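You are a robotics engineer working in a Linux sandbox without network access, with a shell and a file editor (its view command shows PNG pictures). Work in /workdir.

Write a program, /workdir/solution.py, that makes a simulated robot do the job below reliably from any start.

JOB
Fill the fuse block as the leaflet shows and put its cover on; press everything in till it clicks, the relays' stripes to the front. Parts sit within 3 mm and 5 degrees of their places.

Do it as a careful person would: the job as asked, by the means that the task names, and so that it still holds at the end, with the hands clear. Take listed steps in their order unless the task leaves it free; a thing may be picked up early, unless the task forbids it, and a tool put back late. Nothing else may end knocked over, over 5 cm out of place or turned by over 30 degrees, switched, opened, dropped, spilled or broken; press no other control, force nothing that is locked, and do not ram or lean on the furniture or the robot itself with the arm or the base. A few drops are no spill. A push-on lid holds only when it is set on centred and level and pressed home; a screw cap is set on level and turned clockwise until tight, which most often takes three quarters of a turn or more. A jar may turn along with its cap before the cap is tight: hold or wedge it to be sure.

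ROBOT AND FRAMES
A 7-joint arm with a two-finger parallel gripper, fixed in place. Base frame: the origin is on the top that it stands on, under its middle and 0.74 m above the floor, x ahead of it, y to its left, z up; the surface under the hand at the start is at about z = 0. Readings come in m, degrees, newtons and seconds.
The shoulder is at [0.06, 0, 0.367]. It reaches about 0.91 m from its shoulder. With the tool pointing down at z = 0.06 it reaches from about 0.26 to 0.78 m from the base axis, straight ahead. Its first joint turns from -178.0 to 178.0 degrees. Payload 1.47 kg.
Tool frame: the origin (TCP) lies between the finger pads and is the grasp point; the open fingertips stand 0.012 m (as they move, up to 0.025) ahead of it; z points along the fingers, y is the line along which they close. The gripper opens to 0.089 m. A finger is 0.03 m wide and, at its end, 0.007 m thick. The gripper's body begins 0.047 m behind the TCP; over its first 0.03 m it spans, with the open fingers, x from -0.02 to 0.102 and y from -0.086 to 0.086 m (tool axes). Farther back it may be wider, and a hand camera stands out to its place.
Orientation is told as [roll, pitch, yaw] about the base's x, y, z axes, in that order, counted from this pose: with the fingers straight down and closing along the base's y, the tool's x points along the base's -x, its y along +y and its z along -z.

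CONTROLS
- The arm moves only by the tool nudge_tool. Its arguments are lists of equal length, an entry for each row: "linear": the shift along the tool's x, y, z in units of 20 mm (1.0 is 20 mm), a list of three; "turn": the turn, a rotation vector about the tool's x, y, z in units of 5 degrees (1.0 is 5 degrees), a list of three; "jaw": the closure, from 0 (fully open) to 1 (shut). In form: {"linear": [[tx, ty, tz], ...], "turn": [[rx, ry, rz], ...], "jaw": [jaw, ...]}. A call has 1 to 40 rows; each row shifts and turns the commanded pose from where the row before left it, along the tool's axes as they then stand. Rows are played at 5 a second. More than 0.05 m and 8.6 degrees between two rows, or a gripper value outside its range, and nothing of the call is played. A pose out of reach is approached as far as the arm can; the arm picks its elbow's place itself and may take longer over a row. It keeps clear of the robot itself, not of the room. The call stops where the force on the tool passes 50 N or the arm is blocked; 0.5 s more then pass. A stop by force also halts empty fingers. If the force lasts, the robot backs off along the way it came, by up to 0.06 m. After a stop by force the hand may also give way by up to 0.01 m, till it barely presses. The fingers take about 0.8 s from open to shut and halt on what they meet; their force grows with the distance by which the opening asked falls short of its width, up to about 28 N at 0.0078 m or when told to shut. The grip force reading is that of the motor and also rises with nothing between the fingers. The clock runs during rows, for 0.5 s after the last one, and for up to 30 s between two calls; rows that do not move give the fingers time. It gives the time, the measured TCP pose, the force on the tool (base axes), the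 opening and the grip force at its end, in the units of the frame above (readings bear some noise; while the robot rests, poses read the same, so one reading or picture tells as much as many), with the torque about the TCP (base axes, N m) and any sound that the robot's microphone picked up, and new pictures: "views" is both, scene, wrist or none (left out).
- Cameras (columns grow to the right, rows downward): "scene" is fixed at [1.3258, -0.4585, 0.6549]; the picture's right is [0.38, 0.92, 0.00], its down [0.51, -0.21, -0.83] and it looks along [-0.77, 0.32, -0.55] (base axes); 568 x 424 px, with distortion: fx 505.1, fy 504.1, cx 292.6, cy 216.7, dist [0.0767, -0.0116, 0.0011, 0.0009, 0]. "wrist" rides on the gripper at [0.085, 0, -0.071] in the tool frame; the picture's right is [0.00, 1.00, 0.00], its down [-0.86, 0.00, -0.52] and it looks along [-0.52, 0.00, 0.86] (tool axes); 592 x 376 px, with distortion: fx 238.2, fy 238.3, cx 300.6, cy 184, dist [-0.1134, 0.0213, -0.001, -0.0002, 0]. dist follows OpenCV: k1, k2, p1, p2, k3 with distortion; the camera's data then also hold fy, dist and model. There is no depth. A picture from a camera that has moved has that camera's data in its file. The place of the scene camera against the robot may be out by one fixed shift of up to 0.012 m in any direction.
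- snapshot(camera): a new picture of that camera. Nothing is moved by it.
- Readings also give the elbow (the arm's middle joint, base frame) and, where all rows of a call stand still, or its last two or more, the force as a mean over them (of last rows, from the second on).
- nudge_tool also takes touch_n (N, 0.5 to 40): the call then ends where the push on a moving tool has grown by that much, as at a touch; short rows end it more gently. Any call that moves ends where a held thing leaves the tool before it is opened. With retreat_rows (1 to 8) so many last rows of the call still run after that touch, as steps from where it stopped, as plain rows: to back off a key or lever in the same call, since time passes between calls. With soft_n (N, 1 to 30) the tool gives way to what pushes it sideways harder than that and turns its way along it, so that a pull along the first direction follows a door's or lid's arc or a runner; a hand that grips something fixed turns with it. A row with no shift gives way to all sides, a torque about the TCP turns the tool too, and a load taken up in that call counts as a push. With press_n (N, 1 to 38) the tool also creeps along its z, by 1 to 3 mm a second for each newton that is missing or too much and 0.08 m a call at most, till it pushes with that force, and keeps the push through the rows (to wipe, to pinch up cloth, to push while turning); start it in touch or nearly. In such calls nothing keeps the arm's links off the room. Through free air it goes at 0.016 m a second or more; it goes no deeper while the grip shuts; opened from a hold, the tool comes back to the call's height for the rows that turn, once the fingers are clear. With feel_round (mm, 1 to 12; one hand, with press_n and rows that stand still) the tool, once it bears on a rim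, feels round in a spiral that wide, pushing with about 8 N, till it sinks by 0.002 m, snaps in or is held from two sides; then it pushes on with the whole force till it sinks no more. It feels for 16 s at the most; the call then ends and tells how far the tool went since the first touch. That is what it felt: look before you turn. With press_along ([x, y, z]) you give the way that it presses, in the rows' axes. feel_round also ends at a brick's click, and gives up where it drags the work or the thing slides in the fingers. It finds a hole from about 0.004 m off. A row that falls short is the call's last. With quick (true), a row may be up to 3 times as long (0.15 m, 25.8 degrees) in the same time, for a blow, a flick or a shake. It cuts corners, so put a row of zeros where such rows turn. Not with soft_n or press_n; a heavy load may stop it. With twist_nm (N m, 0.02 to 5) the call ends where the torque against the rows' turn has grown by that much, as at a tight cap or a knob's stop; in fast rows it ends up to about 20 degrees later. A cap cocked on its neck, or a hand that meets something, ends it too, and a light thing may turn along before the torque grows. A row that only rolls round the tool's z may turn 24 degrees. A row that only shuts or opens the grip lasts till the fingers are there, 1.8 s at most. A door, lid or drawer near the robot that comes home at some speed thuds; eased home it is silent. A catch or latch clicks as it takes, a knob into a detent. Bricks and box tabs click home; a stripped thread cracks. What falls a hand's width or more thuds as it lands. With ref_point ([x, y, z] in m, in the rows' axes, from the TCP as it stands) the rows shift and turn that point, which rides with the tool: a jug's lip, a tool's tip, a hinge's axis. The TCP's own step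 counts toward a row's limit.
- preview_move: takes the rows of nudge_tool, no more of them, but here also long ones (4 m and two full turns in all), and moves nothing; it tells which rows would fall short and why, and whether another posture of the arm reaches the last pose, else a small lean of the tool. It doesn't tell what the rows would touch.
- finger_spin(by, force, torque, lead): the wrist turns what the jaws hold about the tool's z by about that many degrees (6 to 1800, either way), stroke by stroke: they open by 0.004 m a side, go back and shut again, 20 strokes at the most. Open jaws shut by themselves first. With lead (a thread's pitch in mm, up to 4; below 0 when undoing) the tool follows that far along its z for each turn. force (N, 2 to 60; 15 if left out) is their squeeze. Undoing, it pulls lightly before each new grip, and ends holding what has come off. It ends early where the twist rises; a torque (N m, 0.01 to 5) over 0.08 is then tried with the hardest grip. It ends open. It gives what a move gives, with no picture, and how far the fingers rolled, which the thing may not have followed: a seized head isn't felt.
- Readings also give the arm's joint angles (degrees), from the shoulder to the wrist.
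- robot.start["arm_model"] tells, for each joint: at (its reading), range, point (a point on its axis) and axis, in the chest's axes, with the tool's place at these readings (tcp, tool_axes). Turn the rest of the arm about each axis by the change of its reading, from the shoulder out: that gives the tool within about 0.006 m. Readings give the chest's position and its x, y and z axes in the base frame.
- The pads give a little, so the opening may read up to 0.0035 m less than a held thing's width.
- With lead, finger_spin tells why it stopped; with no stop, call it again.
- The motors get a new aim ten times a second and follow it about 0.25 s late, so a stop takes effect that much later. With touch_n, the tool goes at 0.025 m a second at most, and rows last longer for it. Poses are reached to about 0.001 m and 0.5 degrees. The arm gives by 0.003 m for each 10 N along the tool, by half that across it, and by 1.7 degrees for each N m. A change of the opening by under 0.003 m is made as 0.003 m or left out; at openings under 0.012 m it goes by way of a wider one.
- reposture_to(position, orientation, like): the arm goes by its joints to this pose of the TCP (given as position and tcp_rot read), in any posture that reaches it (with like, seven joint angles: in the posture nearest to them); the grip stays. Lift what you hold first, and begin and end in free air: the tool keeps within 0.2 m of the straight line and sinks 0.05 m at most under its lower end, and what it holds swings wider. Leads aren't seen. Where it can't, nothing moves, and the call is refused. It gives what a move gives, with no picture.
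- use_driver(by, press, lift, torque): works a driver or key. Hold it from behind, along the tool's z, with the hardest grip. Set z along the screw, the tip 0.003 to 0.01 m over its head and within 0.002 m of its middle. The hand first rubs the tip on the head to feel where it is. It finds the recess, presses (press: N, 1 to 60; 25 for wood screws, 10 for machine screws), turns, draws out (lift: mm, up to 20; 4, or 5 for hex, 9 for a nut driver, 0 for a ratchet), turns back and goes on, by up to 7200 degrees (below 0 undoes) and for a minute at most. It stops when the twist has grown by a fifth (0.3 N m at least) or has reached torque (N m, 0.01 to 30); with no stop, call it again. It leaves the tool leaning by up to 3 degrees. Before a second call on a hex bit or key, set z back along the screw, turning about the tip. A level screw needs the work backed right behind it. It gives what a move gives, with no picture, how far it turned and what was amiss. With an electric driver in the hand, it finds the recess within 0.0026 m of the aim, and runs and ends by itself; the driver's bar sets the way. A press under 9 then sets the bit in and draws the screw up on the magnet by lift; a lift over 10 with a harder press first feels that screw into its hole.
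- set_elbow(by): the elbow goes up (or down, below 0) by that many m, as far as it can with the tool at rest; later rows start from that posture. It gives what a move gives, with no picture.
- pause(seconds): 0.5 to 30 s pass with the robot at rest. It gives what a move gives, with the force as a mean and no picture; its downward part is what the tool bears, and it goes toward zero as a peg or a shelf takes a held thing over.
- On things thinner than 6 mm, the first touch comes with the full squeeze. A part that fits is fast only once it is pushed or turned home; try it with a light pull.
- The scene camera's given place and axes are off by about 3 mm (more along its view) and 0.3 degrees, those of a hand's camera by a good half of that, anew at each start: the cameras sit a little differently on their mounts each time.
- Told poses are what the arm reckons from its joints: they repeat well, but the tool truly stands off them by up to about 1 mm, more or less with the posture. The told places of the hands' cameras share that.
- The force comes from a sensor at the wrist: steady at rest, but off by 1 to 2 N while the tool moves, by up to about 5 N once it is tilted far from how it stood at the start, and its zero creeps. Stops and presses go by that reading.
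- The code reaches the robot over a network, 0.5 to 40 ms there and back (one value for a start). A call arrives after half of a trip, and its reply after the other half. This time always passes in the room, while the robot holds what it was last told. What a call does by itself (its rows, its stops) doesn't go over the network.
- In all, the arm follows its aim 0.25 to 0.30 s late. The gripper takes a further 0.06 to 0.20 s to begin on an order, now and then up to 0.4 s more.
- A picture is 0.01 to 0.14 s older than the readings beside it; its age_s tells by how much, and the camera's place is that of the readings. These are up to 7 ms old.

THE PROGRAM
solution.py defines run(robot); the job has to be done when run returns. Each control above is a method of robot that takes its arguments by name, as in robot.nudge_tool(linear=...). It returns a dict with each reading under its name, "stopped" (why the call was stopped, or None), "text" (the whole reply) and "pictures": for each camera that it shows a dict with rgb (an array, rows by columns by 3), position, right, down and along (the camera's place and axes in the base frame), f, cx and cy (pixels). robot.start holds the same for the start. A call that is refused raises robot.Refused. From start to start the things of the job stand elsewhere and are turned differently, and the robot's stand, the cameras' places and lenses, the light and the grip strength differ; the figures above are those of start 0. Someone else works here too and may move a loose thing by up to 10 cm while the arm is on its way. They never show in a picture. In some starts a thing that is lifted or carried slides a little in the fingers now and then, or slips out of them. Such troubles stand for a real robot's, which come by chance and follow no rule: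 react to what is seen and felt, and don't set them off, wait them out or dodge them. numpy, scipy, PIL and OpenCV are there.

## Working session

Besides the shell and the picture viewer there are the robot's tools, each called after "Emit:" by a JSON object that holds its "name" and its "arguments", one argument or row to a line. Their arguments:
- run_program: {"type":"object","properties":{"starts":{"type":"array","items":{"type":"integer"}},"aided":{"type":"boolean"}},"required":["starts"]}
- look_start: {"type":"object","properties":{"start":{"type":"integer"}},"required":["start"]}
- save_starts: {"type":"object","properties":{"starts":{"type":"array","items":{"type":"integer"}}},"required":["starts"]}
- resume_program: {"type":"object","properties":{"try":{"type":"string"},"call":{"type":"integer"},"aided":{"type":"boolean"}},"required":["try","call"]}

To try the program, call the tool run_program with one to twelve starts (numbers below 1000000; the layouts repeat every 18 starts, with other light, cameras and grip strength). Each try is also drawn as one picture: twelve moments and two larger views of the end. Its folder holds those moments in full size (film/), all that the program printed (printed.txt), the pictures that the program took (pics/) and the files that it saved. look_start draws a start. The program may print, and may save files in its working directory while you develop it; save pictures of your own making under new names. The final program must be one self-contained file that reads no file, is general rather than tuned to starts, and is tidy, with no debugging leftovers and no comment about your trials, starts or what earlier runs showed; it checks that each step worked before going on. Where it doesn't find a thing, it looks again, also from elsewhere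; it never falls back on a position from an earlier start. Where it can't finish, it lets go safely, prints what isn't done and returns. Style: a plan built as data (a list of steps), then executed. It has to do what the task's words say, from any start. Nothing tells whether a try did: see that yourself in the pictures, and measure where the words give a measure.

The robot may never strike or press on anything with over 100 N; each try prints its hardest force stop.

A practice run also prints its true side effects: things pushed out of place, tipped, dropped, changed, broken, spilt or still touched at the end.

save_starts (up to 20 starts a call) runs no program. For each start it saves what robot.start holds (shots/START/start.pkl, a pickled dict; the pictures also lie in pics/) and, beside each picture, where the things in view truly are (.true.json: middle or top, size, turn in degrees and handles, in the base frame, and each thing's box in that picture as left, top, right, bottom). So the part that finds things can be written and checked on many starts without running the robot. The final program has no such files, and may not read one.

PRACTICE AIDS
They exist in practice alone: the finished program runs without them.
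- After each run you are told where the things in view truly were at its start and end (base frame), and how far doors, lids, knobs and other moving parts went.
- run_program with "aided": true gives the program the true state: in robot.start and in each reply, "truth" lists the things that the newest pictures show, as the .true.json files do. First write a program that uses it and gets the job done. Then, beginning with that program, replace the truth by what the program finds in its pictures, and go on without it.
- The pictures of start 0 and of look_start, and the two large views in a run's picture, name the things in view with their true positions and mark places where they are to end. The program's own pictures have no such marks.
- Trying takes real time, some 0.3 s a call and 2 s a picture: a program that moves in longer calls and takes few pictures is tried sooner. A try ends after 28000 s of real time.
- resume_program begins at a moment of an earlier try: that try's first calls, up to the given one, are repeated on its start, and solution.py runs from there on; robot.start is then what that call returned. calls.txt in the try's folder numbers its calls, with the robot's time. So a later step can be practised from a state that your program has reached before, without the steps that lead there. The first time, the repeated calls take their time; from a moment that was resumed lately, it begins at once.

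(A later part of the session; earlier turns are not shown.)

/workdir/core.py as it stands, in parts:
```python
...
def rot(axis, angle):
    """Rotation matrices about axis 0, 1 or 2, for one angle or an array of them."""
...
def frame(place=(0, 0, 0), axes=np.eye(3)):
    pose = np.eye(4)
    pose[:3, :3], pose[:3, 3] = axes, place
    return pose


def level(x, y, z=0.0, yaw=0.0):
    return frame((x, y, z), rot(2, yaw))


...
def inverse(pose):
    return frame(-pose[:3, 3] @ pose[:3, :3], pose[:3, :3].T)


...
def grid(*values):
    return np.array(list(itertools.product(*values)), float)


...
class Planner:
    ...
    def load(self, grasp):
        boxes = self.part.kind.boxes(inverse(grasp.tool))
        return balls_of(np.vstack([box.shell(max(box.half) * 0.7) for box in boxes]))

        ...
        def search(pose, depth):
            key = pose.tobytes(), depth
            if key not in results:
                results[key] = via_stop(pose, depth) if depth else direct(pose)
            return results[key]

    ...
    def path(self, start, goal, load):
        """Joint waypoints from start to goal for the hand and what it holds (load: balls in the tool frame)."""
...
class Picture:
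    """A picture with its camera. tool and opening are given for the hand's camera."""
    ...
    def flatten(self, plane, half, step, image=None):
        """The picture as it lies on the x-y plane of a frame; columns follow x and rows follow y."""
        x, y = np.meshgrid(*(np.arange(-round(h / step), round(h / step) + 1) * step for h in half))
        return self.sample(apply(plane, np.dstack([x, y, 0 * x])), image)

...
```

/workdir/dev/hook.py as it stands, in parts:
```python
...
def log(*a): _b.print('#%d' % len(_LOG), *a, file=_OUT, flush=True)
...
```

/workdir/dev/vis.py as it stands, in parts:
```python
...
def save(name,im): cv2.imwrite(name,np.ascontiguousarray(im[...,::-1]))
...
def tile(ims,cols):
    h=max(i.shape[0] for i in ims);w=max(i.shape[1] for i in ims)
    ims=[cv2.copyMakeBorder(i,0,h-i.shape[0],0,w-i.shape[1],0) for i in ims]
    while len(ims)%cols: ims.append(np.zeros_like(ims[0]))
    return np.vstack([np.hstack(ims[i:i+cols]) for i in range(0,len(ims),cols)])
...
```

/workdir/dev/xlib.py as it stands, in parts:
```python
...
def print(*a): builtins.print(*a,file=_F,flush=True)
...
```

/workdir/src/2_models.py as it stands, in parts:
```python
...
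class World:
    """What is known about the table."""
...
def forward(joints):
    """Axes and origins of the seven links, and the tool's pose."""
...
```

Emit:
{"name": "run_program", "arguments": {
  "starts": [2,4,5,6,9,10,11,12,13,14,15,16],
  "aided": true
}}

```text
start 2: the program ran to its end; ended at 76 s after 48 calls; force stops 0; side effects: none; picture: runs/012_start2/film.png
truly, at the start (base frame, m): blade fuse middle [0.544, 0.053, 0.004], turned 112.0 degrees; blade fuse middle [0.454, 0.048, 0.004], turned -107.0 degrees; blade fuse middle [0.493, -0.275, 0.004], turned -124.0 degrees; blade fuse middle [0.377, 0.108, 0.004], turned 66.0 degrees; blade fuse middle [0.257, 0.12, 0.004], turned 7.0 degrees; blade fuse middle [0.544, -0.182, 0.004], turned 179.0 degrees; blade fuse middle [0.642, -0.175, 0.004], turned -117.0 degrees; blade fuse middle [0.664, -0.067, 0.006], turned 0.0 degrees; plug-in relay middle [0.599, -0.257, 0.014], turned 60.0 degrees; plug-in relay middle [0.656, 0.029, 0.014], turned 176.0 degrees; plug-in relay middle [0.725, -0.02, 0.025], turned 0.0 degrees; fuse cover middle [0.906, -0.06, 0.03], turned 146.0 degrees; leaflet middle [0.535, 0.257, 0.133], turned -1.0 degrees
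truly, at the end (base frame, m): blade fuse middle [0.544, 0.053, 0.004], turned 112.0 degrees; blade fuse middle [0.454, 0.048, 0.004], turned -107.0 degrees; blade fuse middle [0.493, -0.275, 0.004], turned -124.0 degrees; blade fuse middle [0.377, 0.108, 0.004], turned 66.0 degrees; blade fuse middle [0.257, 0.12, 0.004], turned 7.0 degrees; blade fuse middle [0.544, -0.182, 0.004], turned 179.0 degrees; blade fuse middle [0.642, -0.175, 0.004], turned -117.0 degrees; blade fuse middle [0.664, -0.067, 0.006], turned 0.0 degrees; plug-in relay middle [0.599, -0.257, 0.014], turned 60.0 degrees; plug-in relay middle [0.656, 0.029, 0.014], turned 176.0 degrees; plug-in relay middle [0.725, -0.02, 0.025], turned 0.0 degrees; fuse cover middle [0.906, -0.06, 0.03], turned 146.0 degrees; leaflet middle [0.535, 0.257, 0.133], turned -1.0 degrees

start 4: the program ran to its end; ended at 51 s after 38 calls; force stops 0; side effects: none; picture: runs/012_start4/film.png
truly, at the start (base frame, m): blade fuse middle [0.392, -0.425, 0.004], turned 19.0 degrees; blade fuse middle [0.23, -0.591, 0.004], turned -46.0 degrees; blade fuse middle [0.256, -0.314, 0.004], turned 10.0 degrees; blade fuse middle [0.13, -0.492, 0.004], turned -69.0 degrees; blade fuse middle [0.041, -0.407, 0.004], turned 121.0 degrees; blade fuse middle [-0.086, -0.296, 0.004], turned 65.0 degrees; blade fuse middle [0.008, -0.238, 0.004], turned -87.0 degrees; blade fuse middle [0.257, -0.136, 0.004], turned 127.0 degrees; plug-in relay middle [0.225, -0.693, 0.014], turned -77.0 degrees; plug-in relay middle [0.436, -0.518, 0.025], turned -45.0 degrees; plug-in relay middle [0.393, -0.562, 0.025], turned -45.0 degrees; fuse cover middle [0.466, -0.686, 0.03], turned -117.0 degrees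; leaflet middle [0.494, -0.273, 0.133], turned -45.0 degrees
truly, at the end (base frame, m): blade fuse middle [0.392, -0.425, 0.004], turned 19.0 degrees; blade fuse middle [0.23, -0.591, 0.004], turned -46.0 degrees; blade fuse middle [0.256, -0.314, 0.004], turned 10.0 degrees; blade fuse middle [0.13, -0.492, 0.004], turned -69.0 degrees; blade fuse middle [0.041, -0.407, 0.004], turned 121.0 degrees; blade fuse middle [-0.086, -0.296, 0.004], turned 65.0 degrees; blade fuse middle [0.008, -0.238, 0.004], turned -87.0 degrees; blade fuse middle [0.257, -0.136, 0.004], turned 127.0 degrees; plug-in relay middle [0.225, -0.693, 0.014], turned -77.0 degrees; plug-in relay middle [0.436, -0.518, 0.025], turned -45.0 degrees; plug-in relay middle [0.393, -0.562, 0.025], turned -45.0 degrees; fuse cover middle [0.466, -0.686, 0.03], turned -117.0 degrees; leaflet middle [0.494, -0.273, 0.133], turned -45.0 degrees

start 5: the program ran to its end; ended at 57 s after 43 calls; force stops 0; side effects: none; picture: runs/012_start5/film.png
truly, at the start (base frame, m): blade fuse middle [0.231, -0.191, 0.004], turned -103.0 degrees; blade fuse middle [0.4, -0.239, 0.004], turned 16.0 degrees; blade fuse middle [0.381, -0.118, 0.008], turned -172.0 degrees; blade fuse middle [0.46, 0.014, 0.004], turned 158.0 degrees; blade fuse middle [0.189, 0.114, 0.004], turned 119.0 degrees; blade fuse middle [0.517, 0.032, 0.004], turned 76.0 degrees; blade fuse middle [0.396, 0.009, 0.004], turned 81.0 degrees; blade fuse middle [0.599, 0.013, 0.004], turned 3.0 degrees; plug-in relay middle [0.594, -0.195, 0.014], turned 37.0 degrees; plug-in relay middle [0.675, -0.008, 0.025], turned 0.0 degrees; plug-in relay middle [0.675, -0.07, 0.025], turned 0.0 degrees; fuse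 cover middle [0.829, -0.12, 0.03], turned 158.0 degrees; leaflet middle [0.493, 0.194, 0.133], turned -6.0 degrees
truly, at the end (base frame, m): blade fuse middle [0.231, -0.191, 0.004], turned -103.0 degrees; blade fuse middle [0.4, -0.239, 0.004], turned 16.0 degrees; blade fuse middle [0.381, -0.118, 0.008], turned -172.0 degrees; blade fuse middle [0.46, 0.014, 0.004], turned 158.0 degrees; blade fuse middle [0.189, 0.114, 0.004], turned 119.0 degrees; blade fuse middle [0.517, 0.032, 0.004], turned 76.0 degrees; blade fuse middle [0.396, 0.009, 0.004], turned 81.0 degrees; blade fuse middle [0.599, 0.013, 0.004], turned 3.0 degrees; plug-in relay middle [0.594, -0.195, 0.014], turned 37.0 degrees; plug-in relay middle [0.675, -0.008, 0.025], turned 0.0 degrees; plug-in relay middle [0.675, -0.07, 0.025], turned 0.0 degrees; fuse cover middle [0.829, -0.12, 0.03], turned 158.0 degrees; leaflet middle [0.493, 0.194, 0.133], turned -6.0 degrees

start 6: the program ran to its end; ended at 78 s after 55 calls; force stops 0; side effects: none; picture: runs/012_start6/film.png
truly, at the start (base frame, m): blade fuse middle [0.542, -0.139, 0.004], turned 149.0 degrees; blade fuse middle [0.718, -0.23, 0.004], turned -11.0 degrees; blade fuse middle [0.386, -0.403, 0.004], turned -101.0 degrees; blade fuse middle [0.656, -0.359, 0.004], turned 43.0 degrees; blade fuse middle [0.476, -0.177, 0.004], turned -113.0 degrees; blade fuse middle [0.46, -0.282, 0.006], turned 156.0 degrees; blade fuse middle [0.329, -0.389, 0.004], turned 87.0 degrees; blade fuse middle [0.476, -0.343, 0.004], turned 67.0 degrees; plug-in relay middle [0.192, -0.101, 0.014], turned -90.0 degrees; plug-in relay middle [0.207, -0.389, 0.014], turned 70.0 degrees; plug-in relay middle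 [0.175, -0.28, 0.025], turned -180.0 degrees; fuse cover middle [-0.012, -0.261, 0.03], turned 47.0 degrees; leaflet middle [0.318, -0.546, 0.133], turned 178.0 degrees
truly, at the end (base frame, m): blade fuse middle [0.542, -0.139, 0.004], turned 149.0 degrees; blade fuse middle [0.718, -0.23, 0.004], turned -11.0 degrees; blade fuse middle [0.386, -0.403, 0.004], turned -101.0 degrees; blade fuse middle [0.656, -0.359, 0.004], turned 43.0 degrees; blade fuse middle [0.476, -0.177, 0.004], turned -113.0 degrees; blade fuse middle [0.46, -0.282, 0.006], turned 156.0 degrees; blade fuse middle [0.329, -0.389, 0.004], turned 87.0 degrees; blade fuse middle [0.476, -0.343, 0.004], turned 67.0 degrees; plug-in relay middle [0.192, -0.101, 0.014], turned -90.0 degrees; plug-in relay middle [0.207, -0.389, 0.014], turned 70.0 degrees; plug-in relay middle [0.175, -0.28, 0.025], turned -180.0 degrees; fuse cover middle [-0.012, -0.261, 0.03], turned 47.0 degrees; leaflet middle [0.318, -0.546, 0.133], turned 178.0 degrees

start 9: the program ran to its end; ended at 66 s after 43 calls; force stops 0; side effects: none; picture: runs/012_start9/film.png
truly, at the start (base frame, m): blade fuse middle [0.555, 0.19, 0.004], turned -30.0 degrees; blade fuse middle [0.314, 0.057, 0.004], turned 152.0 degrees; blade fuse middle [0.176, -0.151, 0.004], turned 33.0 degrees; blade fuse middle [0.326, -0.111, 0.004], turned 11.0 degrees; blade fuse middle [0.367, 0.178, 0.004], turned -22.0 degrees; blade fuse middle [0.382, -0.09, 0.004], turned 56.0 degrees; blade fuse middle [0.273, 0.195, 0.004], turned -59.0 degrees; blade fuse middle [0.473, -0.08, 0.004], turned 76.0 degrees; plug-in relay middle [0.551, -0.088, 0.014], turned 174.0 degrees; plug-in relay middle [0.625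, 0.142, 0.025], turned 0.0 degrees; plug-in relay middle [0.625, 0.08, 0.025], turned 0.0 degrees; fuse cover middle [0.82, 0.139, 0.03], turned 32.0 degrees; leaflet middle [0.486, 0.345, 0.133], turned 0.0 degrees
truly, at the end (base frame, m): blade fuse middle [0.555, 0.19, 0.004], turned -30.0 degrees; blade fuse middle [0.314, 0.057, 0.004], turned 152.0 degrees; blade fuse middle [0.176, -0.151, 0.004], turned 33.0 degrees; blade fuse middle [0.326, -0.111, 0.004], turned 11.0 degrees; blade fuse middle [0.367, 0.178, 0.004], turned -22.0 degrees; blade fuse middle [0.382, -0.09, 0.004], turned 56.0 degrees; blade fuse middle [0.273, 0.195, 0.004], turned -59.0 degrees; blade fuse middle [0.473, -0.08, 0.004], turned 76.0 degrees; plug-in relay middle [0.551, -0.088, 0.014], turned 174.0 degrees; plug-in relay middle [0.625, 0.142, 0.025], turned 0.0 degrees; plug-in relay middle [0.625, 0.08, 0.025], turned 0.0 degrees; fuse cover middle [0.82, 0.139, 0.03], turned 32.0 degrees; leaflet middle [0.486, 0.345, 0.133], turned 0.0 degrees

start 10: the program ran to its end; ended at 56 s after 51 calls; force stops 0; side effects: none; picture: runs/012_start10/film.png
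truly, at the start (base frame, m): blade fuse middle [0.447, -0.071, 0.004], turned -77.0 degrees; blade fuse middle [0.402, 0.335, 0.004], turned 72.0 degrees; blade fuse middle [0.399, 0.193, 0.004], turned 50.0 degrees; blade fuse middle [0.682, 0.266, 0.004], turned 98.0 degrees; blade fuse middle [0.49, 0.004, 0.004], turned 149.0 degrees; blade fuse middle [0.609, 0.042, 0.004], turned -54.0 degrees; blade fuse middle [0.481, 0.333, 0.004], turned -150.0 degrees; blade fuse middle [0.277, 0.068, 0.004], turned -110.0 degrees; plug-in relay middle [0.278, -0.03, 0.025], turned -135.0 degrees; plug-in relay middle [0.41, -0.147, 0.014], turned 24.0 degrees; plug-in relay middle [0.322, -0.074, 0.025], turned -135.0 degrees; fuse cover middle [0.206, -0.239, 0.03], turned 142.0 degrees
truly, at the end (base frame, m): blade fuse middle [0.447, -0.071, 0.004], turned -77.0 degrees; blade fuse middle [0.402, 0.335, 0.004], turned 72.0 degrees; blade fuse middle [0.399, 0.193, 0.004], turned 50.0 degrees; blade fuse middle [0.682, 0.266, 0.004], turned 98.0 degrees; blade fuse middle [0.49, 0.004, 0.004], turned 149.0 degrees; blade fuse middle [0.609, 0.042, 0.004], turned -54.0 degrees; blade fuse middle [0.481, 0.333, 0.004], turned -150.0 degrees; blade fuse middle [0.277, 0.068, 0.004], turned -110.0 degrees; plug-in relay middle [0.278, -0.03, 0.025], turned -135.0 degrees; plug-in relay middle [0.41, -0.147, 0.014], turned 24.0 degrees; plug-in relay middle [0.322, -0.074, 0.025], turned -135.0 degrees; fuse cover middle [0.206, -0.239, 0.03], turned 142.0 degrees; leaflet middle [0.678, -0.091, 0.133], turned -138.0 degrees

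start 11: the program ran to its end; ended at 80 s after 54 calls; force stops 0; side effects: none; picture: runs/012_start11/film.png
truly, at the start (base frame, m): blade fuse middle [0.282, 0.669, 0.004], turned 96.0 degrees; blade fuse middle [0.486, 0.594, 0.004], turned -52.0 degrees; blade fuse middle [0.128, 0.641, 0.004], turned -109.0 degrees; blade fuse middle [0.347, 0.356, 0.004], turned 140.0 degrees; blade fuse middle [0.167, 0.462, 0.004], turned 78.0 degrees; blade fuse middle [0.111, 0.348, 0.004], turned 4.0 degrees; blade fuse middle [0.131, 0.577, 0.004], turned -30.0 degrees; blade fuse middle [0.366, 0.418, 0.004], turned 72.0 degrees; plug-in relay middle [0.218, 0.175, 0.025], turned -90.0 degrees; plug-in relay middle [0.244, 0.096, 0.014], turned 87.0 degrees; plug-in relay middle [0.28, 0.175, 0.025], turned -90.0 degrees; fuse cover middle [0.239, -0.072, 0.03], turned 74.0 degrees
truly, at the end (base frame, m): blade fuse middle [0.282, 0.669, 0.004], turned 96.0 degrees; blade fuse middle [0.486, 0.594, 0.004], turned -52.0 degrees; blade fuse middle [0.128, 0.641, 0.004], turned -109.0 degrees; blade fuse middle [0.347, 0.356, 0.004], turned 140.0 degrees; blade fuse middle [0.167, 0.462, 0.004], turned 78.0 degrees; blade fuse middle [0.111, 0.348, 0.004], turned 4.0 degrees; blade fuse middle [0.131, 0.577, 0.004], turned -30.0 degrees; blade fuse middle [0.366, 0.418, 0.004], turned 72.0 degrees; plug-in relay middle [0.218, 0.175, 0.025], turned -90.0 degrees; plug-in relay middle [0.244, 0.096, 0.014], turned 87.0 degrees; plug-in relay middle [0.28, 0.175, 0.025], turned -90.0 degrees; fuse cover middle [0.239, -0.072, 0.03], turned 74.0 degrees; leaflet middle [0.54, 0.33, 0.133], turned -95.0 degrees

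start 12: the program ran to its end; ended at 65 s after 45 calls; force stops 0; side effects: none; picture: runs/012_start12/film.png
truly, at the start (base frame, m): blade fuse middle [0.412, -0.101, 0.004], turned -14.0 degrees; blade fuse middle [0.385, -0.479, 0.004], turned -6.0 degrees; blade fuse middle [0.107, -0.383, 0.004], turned -149.0 degrees; blade fuse middle [0.364, -0.414, 0.004], turned -138.0 degrees; blade fuse middle [0.228, -0.326, 0.007], turned -1.0 degrees; blade fuse middle [0.356, -0.541, 0.004], turned -169.0 degrees; blade fuse middle [0.405, -0.341, 0.004], turned 62.0 degrees; blade fuse middle [0.037, -0.255, 0.004], turned -27.0 degrees; plug-in relay middle [0.094, -0.574, 0.014], turned -57.0 degrees; plug-in relay middle [0.342, -0.625, 0.025], turned -90.0 degrees; plug-in relay middle [0.28, -0.625, 0.025], turned -90.0 degrees; fuse cover middle [0.149, -0.776, 0.03], turned -175.0 degrees
truly, at the end (base frame, m): blade fuse middle [0.412, -0.101, 0.004], turned -14.0 degrees; blade fuse middle [0.385, -0.479, 0.004], turned -6.0 degrees; blade fuse middle [0.107, -0.383, 0.004], turned -149.0 degrees; blade fuse middle [0.364, -0.414, 0.004], turned -138.0 degrees; blade fuse middle [0.228, -0.326, 0.007], turned -1.0 degrees; blade fuse middle [0.356, -0.541, 0.004], turned -169.0 degrees; blade fuse middle [0.405, -0.341, 0.004], turned 62.0 degrees; blade fuse middle [0.037, -0.255, 0.004], turned -27.0 degrees; plug-in relay middle [0.094, -0.574, 0.014], turned -57.0 degrees; plug-in relay middle [0.342, -0.625, 0.025], turned -90.0 degrees; plug-in relay middle [0.28, -0.625, 0.025], turned -90.0 degrees; fuse cover middle [0.149, -0.776, 0.03], turned -175.0 degrees; leaflet middle [0.544, -0.485, 0.133], turned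 -89.0 degrees

start 13: the program ran to its end; ended at 47 s after 35 calls; force stops 0; side effects: none; picture: runs/012_start13/film.png
truly, at the start (base frame, m): blade fuse middle [0.499, -0.221, 0.004], turned -140.0 degrees; blade fuse middle [0.458, -0.312, 0.004], turned 102.0 degrees; blade fuse middle [0.533, 0.032, 0.004], turned 148.0 degrees; blade fuse middle [0.382, -0.293, 0.004], turned -179.0 degrees; blade fuse middle [0.222, -0.07, 0.004], turned -10.0 degrees; blade fuse middle [0.576, -0.263, 0.004], turned -141.0 degrees; blade fuse middle [0.657, 0.046, 0.004], turned -170.0 degrees; blade fuse middle [0.355, 0.138, 0.004], turned 145.0 degrees; plug-in relay middle [0.664, -0.213, 0.014], turned -31.0 degrees; plug-in relay middle [0.792, 0.037, 0.014], turned 96.0 degrees; plug-in relay middle [0.725, -0.07, 0.025], turned 0.0 degrees; fuse cover middle [0.904, -0.079, 0.03], turned -178.0 degrees; leaflet middle [0.658, 0.2, 0.133], turned -1.0 degrees
truly, at the end (base frame, m): blade fuse middle [0.499, -0.221, 0.004], turned -140.0 degrees; blade fuse middle [0.458, -0.312, 0.004], turned 102.0 degrees; blade fuse middle [0.533, 0.032, 0.004], turned 148.0 degrees; blade fuse middle [0.382, -0.293, 0.004], turned -179.0 degrees; blade fuse middle [0.222, -0.07, 0.004], turned -10.0 degrees; blade fuse middle [0.576, -0.263, 0.004], turned -141.0 degrees; blade fuse middle [0.657, 0.046, 0.004], turned -170.0 degrees; blade fuse middle [0.355, 0.138, 0.004], turned 145.0 degrees; plug-in relay middle [0.664, -0.213, 0.014], turned -31.0 degrees; plug-in relay middle [0.792, 0.037, 0.014], turned 96.0 degrees; plug-in relay middle [0.725, -0.07, 0.025], turned 0.0 degrees; fuse cover middle [0.904, -0.079, 0.03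], turned -178.0 degrees; leaflet middle [0.658, 0.2, 0.133], turned -1.0 degrees

start 14: the program ran to its end; ended at 62 s after 48 calls; force stops 0; side effects: none; picture: runs/012_start14/film.png
truly, at the start (base frame, m): blade fuse middle [0.499, 0.339, 0.004], turned 106.0 degrees; blade fuse middle [0.532, -0.042, 0.004], turned 168.0 degrees; blade fuse middle [0.577, 0.071, 0.004], turned -9.0 degrees; blade fuse middle [0.63, 0.023, 0.004], turned 47.0 degrees; blade fuse middle [0.369, 0.192, 0.004], turned -2.0 degrees; blade fuse middle [0.599, 0.332, 0.004], turned -134.0 degrees; blade fuse middle [0.694, 0.242, 0.004], turned -22.0 degrees; blade fuse middle [0.675, 0.092, 0.004], turned -113.0 degrees; plug-in relay middle [0.278, -0.03, 0.025], turned -135.0 degrees; plug-in relay middle [0.453, -0.123, 0.014], turned -57.0 degrees; plug-in relay middle [0.322, -0.074, 0.025], turned -135.0 degrees; fuse cover middle [0.17, -0.163, 0.03], turned -172.0 degrees; leaflet middle [0.633, -0.162, 0.133], turned -135.0 degrees
truly, at the end (base frame, m): blade fuse middle [0.499, 0.339, 0.004], turned 106.0 degrees; blade fuse middle [0.532, -0.042, 0.004], turned 168.0 degrees; blade fuse middle [0.577, 0.071, 0.004], turned -9.0 degrees; blade fuse middle [0.63, 0.023, 0.004], turned 47.0 degrees; blade fuse middle [0.369, 0.192, 0.004], turned -2.0 degrees; blade fuse middle [0.599, 0.332, 0.004], turned -134.0 degrees; blade fuse middle [0.694, 0.242, 0.004], turned -22.0 degrees; blade fuse middle [0.675, 0.092, 0.004], turned -113.0 degrees; plug-in relay middle [0.278, -0.03, 0.025], turned -135.0 degrees; plug-in relay middle [0.453, -0.123, 0.014], turned -57.0 degrees; plug-in relay middle [0.322, -0.074, 0.025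], turned -135.0 degrees; fuse cover middle [0.17, -0.163, 0.03], turned -172.0 degrees; leaflet middle [0.633, -0.162, 0.133], turned -135.0 degrees

start 15: the program ran to its end; ended at 53 s after 37 calls; force stops 0; side effects: none; picture: runs/012_start15/film.png
truly, at the start (base frame, m): blade fuse middle [0.328, -0.266, 0.004], turned -35.0 degrees; blade fuse middle [0.25, -0.253, 0.004], turned -136.0 degrees; blade fuse middle [-0.071, -0.265, 0.004], turned -108.0 degrees; blade fuse middle [0.056, -0.375, 0.004], turned 104.0 degrees; blade fuse middle [0.269, -0.202, 0.004], turned 145.0 degrees; blade fuse middle [0.153, -0.324, 0.005], turned -76.0 degrees; blade fuse middle [0.219, -0.104, 0.004], turned -51.0 degrees; blade fuse middle [0.05, -0.464, 0.004], turned -71.0 degrees; plug-in relay middle [0.205, -0.54, 0.014], turned 146.0 degrees; plug-in relay middle [0.436, -0.447, 0.025], turned -45.0 degrees; plug-in relay middle [0.393, -0.491, 0.025], turned -45.0 degrees; fuse cover middle [0.489, -0.651, 0.03], turned -69.0 degrees; leaflet middle [0.515, -0.25, 0.133], turned -47.0 degrees
truly, at the end (base frame, m): blade fuse middle [0.328, -0.266, 0.004], turned -35.0 degrees; blade fuse middle [0.25, -0.253, 0.004], turned -136.0 degrees; blade fuse middle [-0.071, -0.265, 0.004], turned -108.0 degrees; blade fuse middle [0.056, -0.375, 0.004], turned 104.0 degrees; blade fuse middle [0.269, -0.202, 0.004], turned 145.0 degrees; blade fuse middle [0.153, -0.324, 0.005], turned -76.0 degrees; blade fuse middle [0.219, -0.104, 0.004], turned -51.0 degrees; blade fuse middle [0.05, -0.464, 0.004], turned -71.0 degrees; plug-in relay middle [0.205, -0.54, 0.014], turned 146.0 degrees; plug-in relay middle [0.436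, -0.447, 0.025], turned -45.0 degrees; plug-in relay middle [0.393, -0.491, 0.025], turned -45.0 degrees; fuse cover middle [0.489, -0.651, 0.03], turned -69.0 degrees; leaflet middle [0.515, -0.25, 0.133], turned -47.0 degrees

start 16: the program ran to its end; ended at 56 s after 41 calls; force stops 0; side effects: none; picture: runs/012_start16/film.png
truly, at the start (base frame, m): blade fuse middle [0.562, 0.038, 0.004], turned 3.0 degrees; blade fuse middle [0.417, -0.083, 0.004], turned -129.0 degrees; blade fuse middle [0.491, -0.328, 0.004], turned 118.0 degrees; blade fuse middle [0.215, -0.203, 0.004], turned 86.0 degrees; blade fuse middle [0.541, -0.236, 0.004], turned 163.0 degrees; blade fuse middle [0.403, 0.04, 0.004], turned 16.0 degrees; blade fuse middle [0.417, -0.258, 0.004], turned 42.0 degrees; blade fuse middle [0.432, -0.172, 0.004], turned 139.0 degrees; plug-in relay middle [0.725, -0.132, 0.025], turned 0.0 degrees; plug-in relay middle [0.725, -0.008, 0.025], turned 0.0 degrees; plug-in relay middle [0.725, -0.07, 0.025], turned 0.0 degrees; fuse cover middle [0.894, -0.028, 0.03], turned -69.0 degrees
truly, at the end (base frame, m): blade fuse middle [0.562, 0.038, 0.004], turned 3.0 degrees; blade fuse middle [0.417, -0.083, 0.004], turned -129.0 degrees; blade fuse middle [0.491, -0.328, 0.004], turned 118.0 degrees; blade fuse middle [0.215, -0.203, 0.004], turned 86.0 degrees; blade fuse middle [0.541, -0.236, 0.004], turned 163.0 degrees; blade fuse middle [0.403, 0.04, 0.004], turned 16.0 degrees; blade fuse middle [0.417, -0.258, 0.004], turned 42.0 degrees; blade fuse middle [0.432, -0.172, 0.004], turned 139.0 degrees; plug-in relay middle [0.725, -0.132, 0.025], turned 0.0 degrees; plug-in relay middle [0.725, -0.008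, 0.025], turned 0.0 degrees; plug-in relay middle [0.725, -0.07, 0.025], turned 0.0 degrees; fuse cover middle [0.894, -0.028, 0.03], turned -69.0 degrees; leaflet middle [0.546, 0.203, 0.133], turned -3.0 degrees
```

```bash
cd /workdir; for d in $(ls -d runs/012*); do echo $d; grep -v -e True -e 'swing off' $d/out.txt; done
```

```text
runs/012_start10
#10 calib 4 bench [424.2, 70.8, 0.1] -134.81 holder [-210.   30.] mount [0.5 2.  1.1] [-0.25, -0.08, 0.02] agree 98
#10 t 15.2
#19 REFUSED reposture_to it found no way there; nothing moved
#20 REFUSED reposture_to it found no way there; nothing moved
#21 REFUSED reposture_to it found no way there; nothing moved
#22 REFUSED reposture_to it found no way there; nothing moved
#22 survey False
#23 REFUSED reposture_to it found no way there; nothing moved
#24 REFUSED reposture_to it found no way there; nothing moved
#25 REFUSED reposture_to it found no way there; nothing moved
#26 REFUSED reposture_to it found no way there; nothing moved
#26 survey False
#27 REFUSED reposture_to it found no way there; nothing moved
#28 REFUSED reposture_to it found no way there; nothing moved
#29 REFUSED reposture_to it found no way there; nothing moved
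#30 REFUSED reposture_to it found no way there; nothing moved
#30 survey False
#30 close plug-in relay [ 410. -147.   14.] False
#30 close blade fuse [609.  42.   4.] False
#50 touch 0 -1.96
runs/012_start11
#9 calib 4 bench [250.34, 350.05, -0.14] -90.2 holder [-209.8   30.2] mount [0.6 0.8 1.8] [0.19, -0.1, 0.16] agree 100
#9 t 15.9
#53 touch 0 -1.76
runs/012_start12
#13 calib 4 bench [249.8, -450.75, 0.1] -90.13 holder [-210.1   29.9] mount [-0.1  0.7  0.3] [-0.03, -0.04, 0.07] agree 100
#13 t 19.1
#36 close blade fuse [ 405. -341.    4.] False
#44 touch 0 -1.36
runs/012_start13
#10 calib 4 bench [550.27, -99.92, 0.05] -0.06 holder [-209.8   29.9] mount [ 0.1 -0.6  1. ] [-0.08, 0.05, -0.09] agree 82
#10 t 18.1
#26 close plug-in relay [792.  37.  14.] False
#26 close blade fuse [657.  46.   4.] False
#34 touch 0 -1.66
runs/012_start14
#12 calib 4 bench [424.34, 70.98, -0.14] -134.84 holder [-209.8   29.8] mount [-2.3 -0.2  0.1] [-0.08, 0.19, -0.14] agree 101
#12 t 18.0
#32 close plug-in relay [ 453. -123.   14.] False
#34 close blade fuse [630.  23.   4.] False
#47 touch 0 -1.76
runs/012_start15
#12 calib 4 bench [247.5, -388.33, -0.08] -44.82 holder [-209.7   30. ] mount [ 1.   1.2 -4.2] [-0.03, 0.2, -0.23] agree 78
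#12 t 17.9
#28 close blade fuse [ 269. -202.    4.] False
#36 touch 0 -1.76
runs/012_start16
#9 calib 4 bench [550.22, -100.17, 0.07] -0.08 holder [-210.1   30.2] mount [1.2 0.2 4.9] [0.12, 0.23, -0.02] agree 43
#9 t 14.7
#40 touch 0 -1.86
runs/012_start2
#9 calib 4 bench [550.22, -49.98, 0.01] 0.2 holder [-209.7   30. ] mount [-0.1  1.3  0.2] [0.07, 0.11, -0.02] agree 92
#9 t 18.9
#47 touch 0 -1.46
runs/012_start4
#10 calib 4 bench [247.49, -459.36, -0.08] -44.9 holder [-209.9   30. ] mount [ 0.1  1.  -3.5] [-0.05, 0.17, -0.03] agree 91
#10 t 15.9
#37 touch 0 -2.06
runs/012_start5
#9 calib 4 bench [499.74, -100.21, 0.14] -0.29 holder [-210.2   29.8] mount [-0.2  1.8  2.3] [-0.07, 0.08, 0.18] agree 83
#9 t 12.3
#42 touch 0 -1.86
runs/012_start6
#10 calib 4 bench [350.19, -250.11, 0.03] -179.95 holder [-209.2   29.9] mount [1.2 0.9 0.6] [0.4, -0.16, -0.05] agree 95
#10 t 16.6
#29 close plug-in relay [ 207. -389.   14.] False
#54 touch 0 -1.66
runs/012_start9
#10 calib 4 bench [450.95, 49.5, 0.05] 0.04 holder [-209.5   29.9] mount [ 2.1 -1.  -2.1] [-0.1, 0.25, -0.35] agree 95
#10 t 18.0
#27 close blade fuse [555. 190.   4.] False
#42 touch 0 -1.66
```

```bash
cd /workdir; cat > dev/r1.py <<'E'
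from off import *
import glob
for d in sys.argv[1:]:
    D=pickle.load(open(d+'/log.pkl','rb'));q=None
    for i,(n,k,r) in enumerate(D['log']):
        if n=='reposture_to' and q is not None:
            b=np.array(k['like']);P=np.array([forward(j)[1][:3,3] for j in np.linspace(q,b,21)])
            Ls=[forward(j)[0] for j in np.linspace(q,b,21)]
            dev=np.linalg.norm(P-np.linspace(P[0],P[-1],21),axis=1).max()
            if r is None or '-a' in d or i>16: print(i+1,'OK ' if r else 'REF',q.round(),b.round(),P[0].round(),P[-1].round(),'dev %.0f sag %.0f'%(dev,P[:,2].min()-min(P[0,2],P[-1,2])), r and round(r['t']-t,1))
        if r and 'joint angles' in r: q=np.array(r['joint angles']);t=r['t']
E
python3 dev/r1.py runs/012_start10; python3 dev/r1.py runs/011_start1 | grep -B1 -A1 REF
```

```text
19 REF [ -72.  -28.   -5.  157.   15.   68. -144.] [ -72.  -36.   -6.  141.   13.   92. -137.] [ 166. -206.  242.] [ 166. -206.  372.] dev 8 sag 0 None
20 REF [ -72.  -28.   -5.  157.   15.   68. -144.] [ -72.  -36.   -6.  141.   13.   92. -137.] [ 166. -206.  242.] [ 166. -206.  372.] dev 8 sag 0 None
21 REF [ -72.  -28.   -5.  157.   15.   68. -144.] [ -72.  -36.   -6.  141.   13.   92. -137.] [ 166. -206.  242.] [ 166. -206.  372.] dev 8 sag 0 None
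22 REF [ -72.  -28.   -5.  157.   15.   68. -144.] [ -72.  -36.   -6.  141.   13.   92. -137.] [ 166. -206.  242.] [ 166. -206.  372.] dev 8 sag 0 None
23 REF [ -72.  -28.   -5.  157.   15.   68. -144.] [ -72.  -36.   -6.  141.   13.   92. -137.] [ 166. -206.  242.] [ 166. -206.  372.] dev 8 sag 0 None
24 REF [ -72.  -28.   -5.  157.   15.   68. -144.] [ -72.  -36.   -6.  141.   13.   92. -137.] [ 166. -206.  242.] [ 166. -206.  372.] dev 8 sag 0 None
25 REF [ -72.  -28.   -5.  157.   15.   68. -144.] [ -72.  -36.   -6.  141.   13.   92. -137.] [ 166. -206.  242.] [ 166. -206.  372.] dev 8 sag 0 None
26 REF [ -72.  -28.   -5.  157.   15.   68. -144.] [ -72.  -36.   -6.  141.   13.   92. -137.] [ 166. -206.  242.] [ 166. -206.  372.] dev 8 sag 0 None
27 REF [ -72.  -28.   -5.  157.   15.   68. -144.] [ -72.  -36.   -6.  141.   13.   92. -137.] [ 166. -206.  242.] [ 166. -206.  372.] dev 8 sag 0 None
28 REF [ -72.  -28.   -5.  157.   15.   68. -144.] [ -72.  -36.   -6.  141.   13.   92. -137.] [ 166. -206.  242.] [ 166. -206.  372.] dev 8 sag 0 None
29 REF [ -72.  -28.   -5.  157.   15.   68. -144.] [ -72.  -36.   -6.  141.   13.   92. -137.] [ 166. -206.  242.] [ 166. -206.  372.] dev 8 sag 0 None
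30 REF [ -72.  -28.   -5.  157.   15.   68. -144.] [ -72.  -36.   -6.  141.   13.   92. -137.] [ 166. -206.  242.] [ 166. -206.  372.] dev 8 sag 0 None
31 OK  [ -72.  -28.   -5.  157.   15.   68. -144.] [   5.  -27.  -15.  159.   13.   62. -135.] [ 166. -206.  242.] [301.  25. 227.] dev 42 sag 0 2.9
32 OK  [   4.  -26.  -14.  159.   14.   62. -135.] [  18.    2.  -23.  162.   35.   35. -157.] [302.  25. 227.] [301.  25.  97.] dev 20 sag 0 1.4
34 OK  [  12.    2.  -17.  162.   35.   35. -157.] [  52.   -6.  -40.  167.   -5.   26. -163.] [301.  24.  96.] [301.  67. 106.] dev 10 sag 0 1.5
36 OK  [  50.   -5.  -37.  166.   -4.   26. -164.] [  43.  -22.  -33.  165.  -15.   43. -155.] [301.  67. 106.] [301.  67. 166.] dev 6 sag 0 1.2
37 OK  [  43.  -22.  -32.  165.  -14.   43. -155.] [  -2.  -25.   -5.  138.  -10.   68. -141.] [301.  67. 166.] [396. -75. 346.] dev 23 sag 0 1.6
38 OK  [  -1.  -25.   -6.  138.  -11.   68. -140.] [ -77.  -18.   -1.  135.   15.   81. -143.] [396. -75. 346.] [ 180. -282.  323.] dev 34 sag -0 2.2
39 OK  [ -74.  -18.   -4.  135.   15.   80. -142.] [ -72.   -5.   -5.  146.   18.   57. -149.] [ 181. -282.  322.] [ 180. -282.  193.] dev 7 sag 0 1.2
41 OK  [ -71.   -5.   -6.  146.   18.   58. -149.] [ -77.  -18.   -2.  135.   15.   81. -143.] [ 181. -282.  192.] [ 181. -282.  322.] dev 7 sag 0 1.3
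42 OK  [ -73.  -18.   -5.  135.   14.   80. -142.] [ -37.  -32.    0.  160.   20.   68. -137.] [ 180. -282.  322.] [277. -80. 248.] dev 27 sag 0 1.5
43 OK  [ -35.  -33.   -2.  160.   18.   68. -136.] [ -32.   -6.   -1.  166.   32.   38. -151.] [277. -79. 247.] [277. -80. 118.] dev 14 sag 0 1.3
46 OK  [ -28.   -6.   -5.  166.   32.   38. -151.] [ -37.  -32.   -1.  160.   19.   68. -137.] [277. -79. 117.] [277. -79. 247.] dev 15 sag 0 1.3
47 OK  [ -34.  -32.   -3.  160.   18.   68. -136.] [   3.   -7.    3.  141.    1.   46. -129.] [277. -80. 246.] [450.  45. 236.] dev 38 sag 0 2.3
48 OK  [   3.   -7.    4.  141.    0.   46. -129.] [   8.   13.   -1.  145.    1.   22. -129.] [450.  45. 236.] [450.  45. 106.] dev 7 sag 0 1.3
36 OK  [ 17.  13.   2. 120. -31.  47. -80.] [  -5.  -32.    8.  131.   -4.   86. -121.] [565. 102. 234.] [353.  -3. 415.] dev 40 sag 0 1.7
37 REF [  -3.  -32.    7.  131.   -5.   86. -121.] [ -78.  -34.   -5.  147.   11.   85. -145.] [353.  -3. 414.] [ 135. -212.  322.] dev 54 sag 0 None
38 OK  [  -3.  -32.    7.  131.   -5.   86. -121.] [ -95.  -33.    3.  171.   25.   58. -139.] [353.  -3. 414.] [ 117. -194.  192.] dev 67 sag 0 2.5
```

View /workdir/runs/012_start10/film.png

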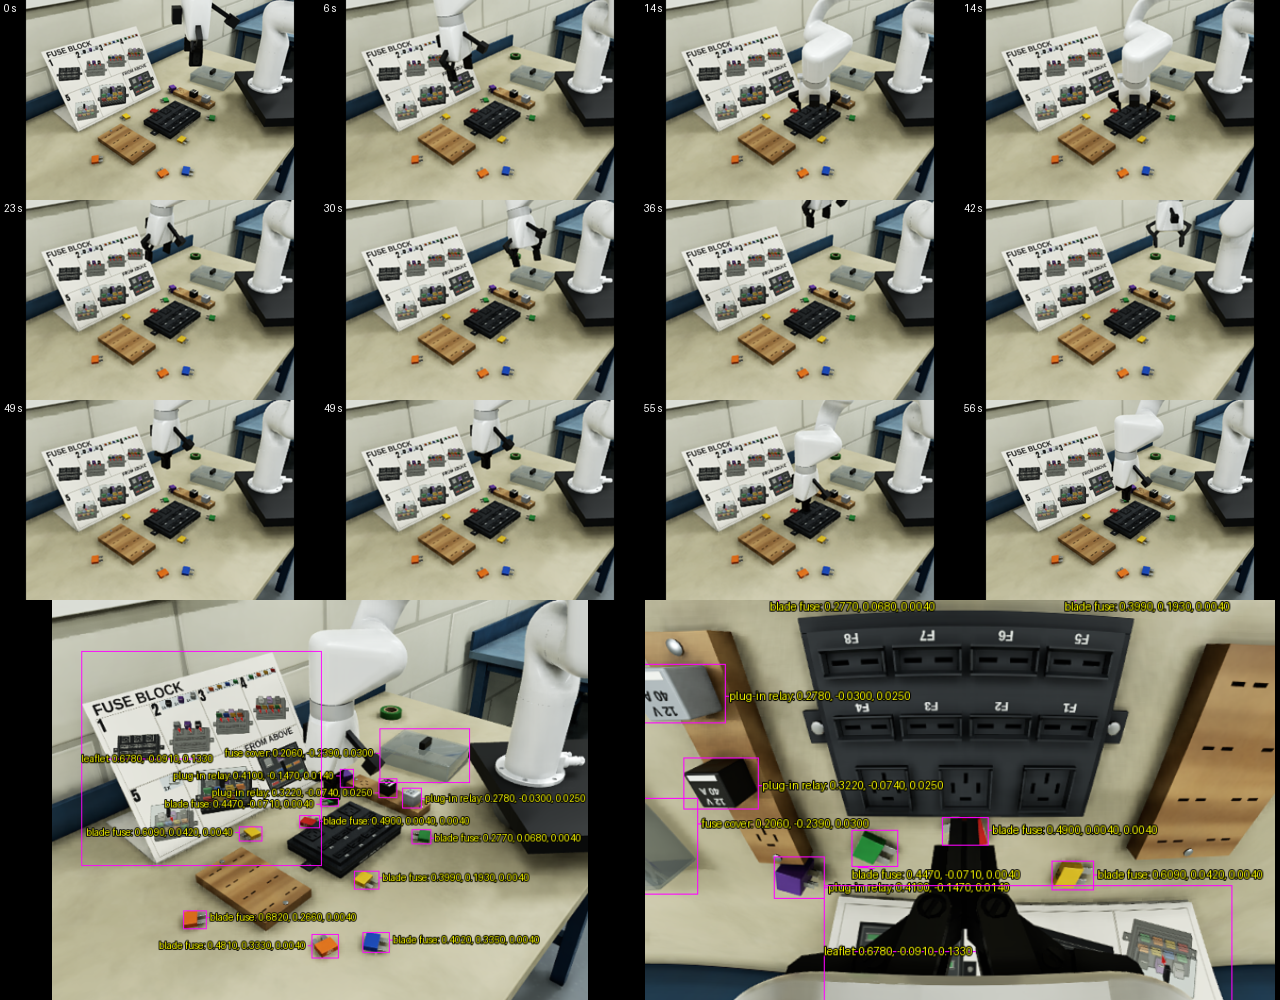

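```bash
cd /workdir; cat >> dev/off.py <<'E'
import glob,re
def load_run(d):
    D=pickle.load(open(d+'/log.pkl','rb'));out=[]
    for e in D['pics']:
        sh=dict(e['shot']);sh['rgb']=cv2.imdecode(e['png'],1)[...,::-1]
        p=Picture(sh,e['tool']@D['mount'],e['tool'],e['opening']);p.tag=e['tag'];p.n=e['n'];p.truth=e['truth'];out.append(p)
    D['pictures']=out;D['start']=int(re.search(r'start(\d+)',d).group(1));D['world']=World(D['bench'],D['holder'],D['leaflet']);D['dir']=d
    return D
def u8(p): return np.clip(getattr(p,'rgb',p),0,255).astype(np.uint8)
def label(im,t,xy=(3,12)):
    im=np.ascontiguousarray(im);cv2.putText(im,t,xy,0,0.4,(255,0,0),1);return im
DATA=sorted(glob.glob('runs/01[12]_*'),key=lambda d:int(d.split('start')[1]))
E
python3 - <<'E'
import sys;sys.path.insert(0,'dev')
from off import *
ims=[]
for d in DATA:
    D=load_run(d)
    s=[p for p in D['pictures'] if p.tag=='survey']
    ims.append(label(cv2.resize(u8(s[min(1,len(s)-1)]),None,fx=.8,fy=.8,interpolation=cv2.INTER_AREA),d))
vis.save('v/a.png',vis.tile(ims,3))
E
```

```text
(no output)
```

View /workdir/v/a.png

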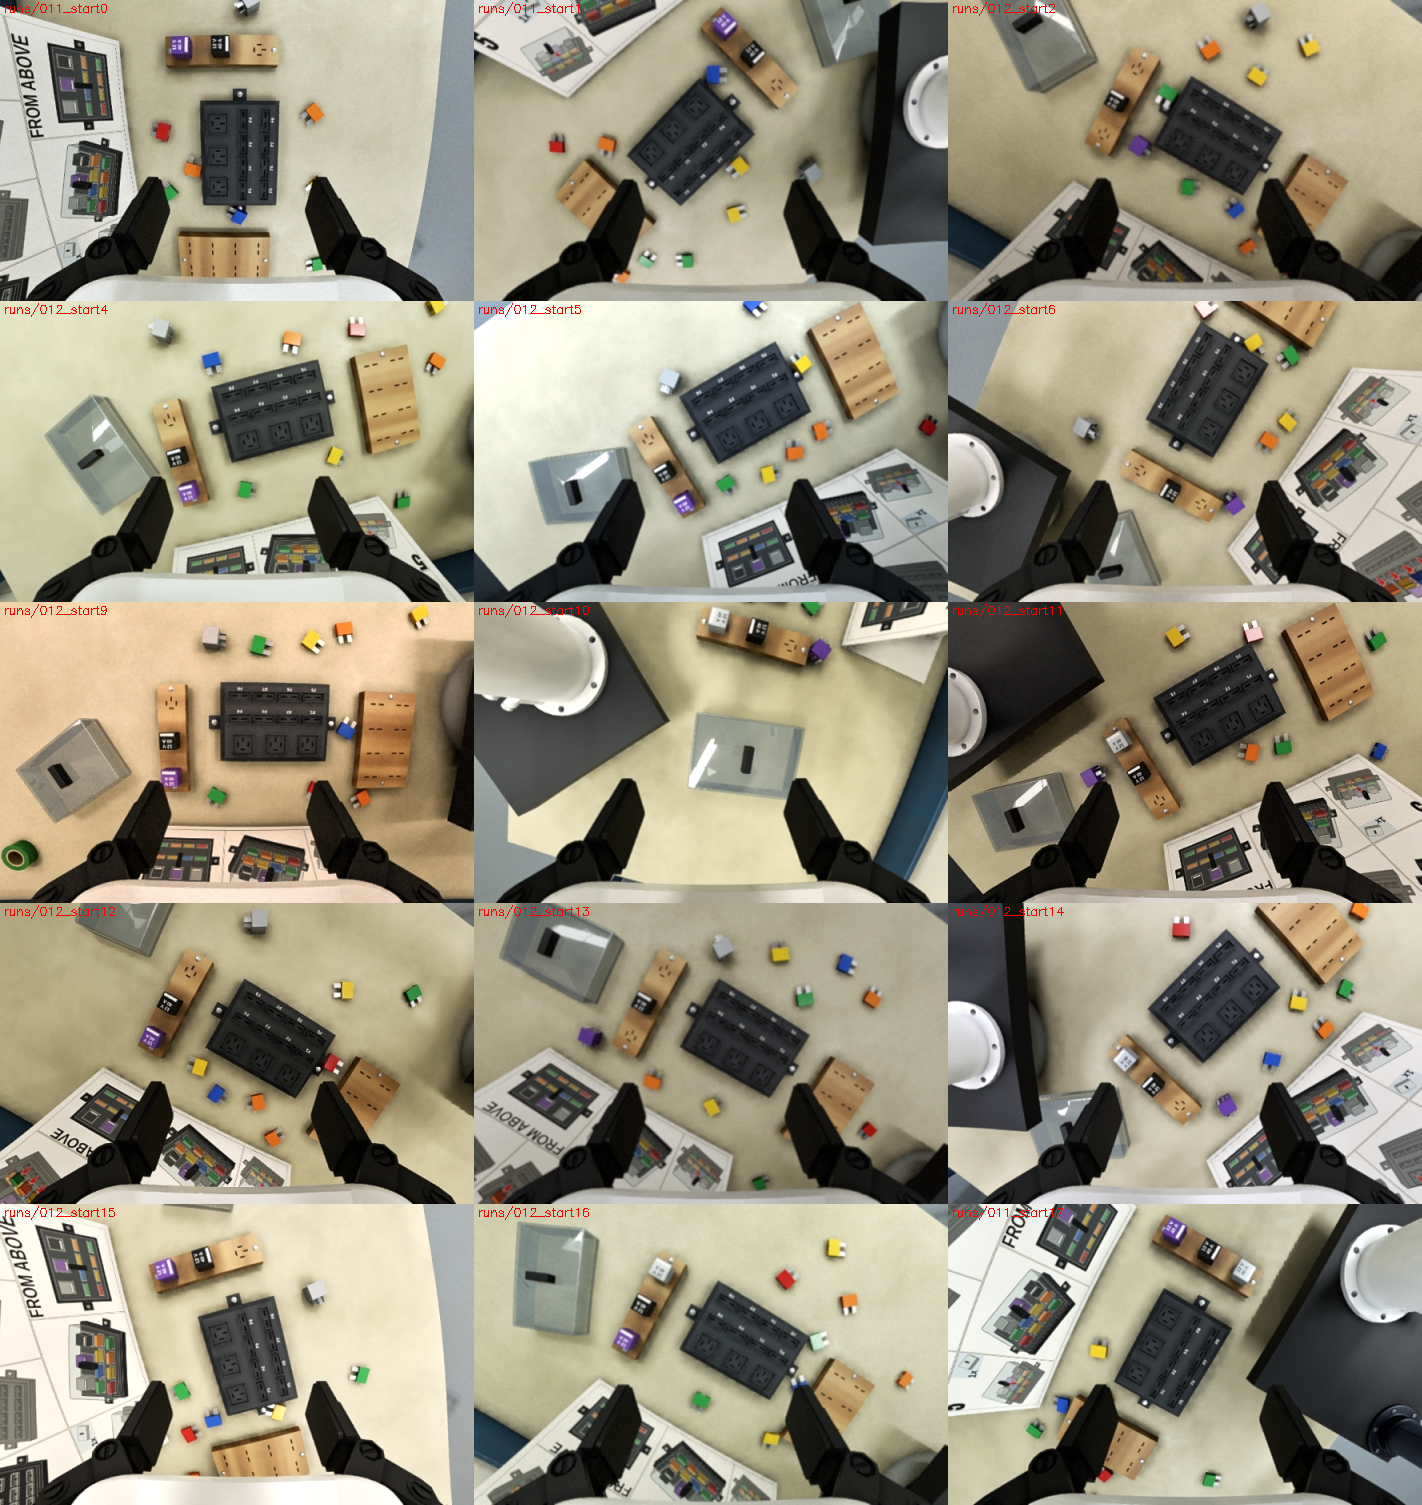

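```bash
cd /workdir; cat > dev/l2.py <<'E'
from off import *
ims=[]
for d in DATA[2:]:
    D=load_run(d)
    L=[t for p in D['pictures'] for t in p.truth or [] if 'leaflet' in t['name']]
    ps=[p for p in D['pictures'] if p.tag=='leaflet']
    if not L or not ps: continue
    t=L[0];T=level(t['centre'][0]*1e3,t['centre'][1]*1e3,0,t['yaw'])
    if len(ims)==0: print(t)
    print(d,(inverse(D['bench'])@T)[:2,3],len(ps))
    if len(ims)<6:
      for p in ps[:1]:
        pl=T@level(0,-100)@frame(axes=rot(0,60))@level(0,150)
        im=u8(np.nan_to_num(p.flatten(pl,(240,180),0.8)))[::-1]
        ims.append(vis.grid(im,(.24,.18),.0008,.03,(0,.15)))
vis.save('v/a.png',vis.tile(ims,2))
E
python3 dev/l2.py
```

```text
{'name': 'leaflet', 'centre': [0.535, 0.257, 0.133], 'size': [0.42, 0.193, 0.265], 'yaw': -1.0, 'tilt': 0, 'foot_top_z': [0.0, 0.265]}
runs/012_start2 [-14.2 307. ] 2
runs/012_start4 [ 43.1 306. ] 2
runs/012_start5 [ -8.2 294.2] 2
runs/012_start6 [ 32.4 295.9] 2
runs/012_start9 [ 35.2 295.5] 2
runs/012_start10 [-64.1 294.1] 2
runs/012_start11 [ 19.  289.7] 2
runs/012_start12 [ 33.6 294.3] 2
runs/012_start13 [107.4 300. ] 2
runs/012_start14 [ 18.1 312.2] 2
runs/012_start15 [ 92.2 286.7] 2
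runs/012_start16 [ -4.6 303.2] 2
```

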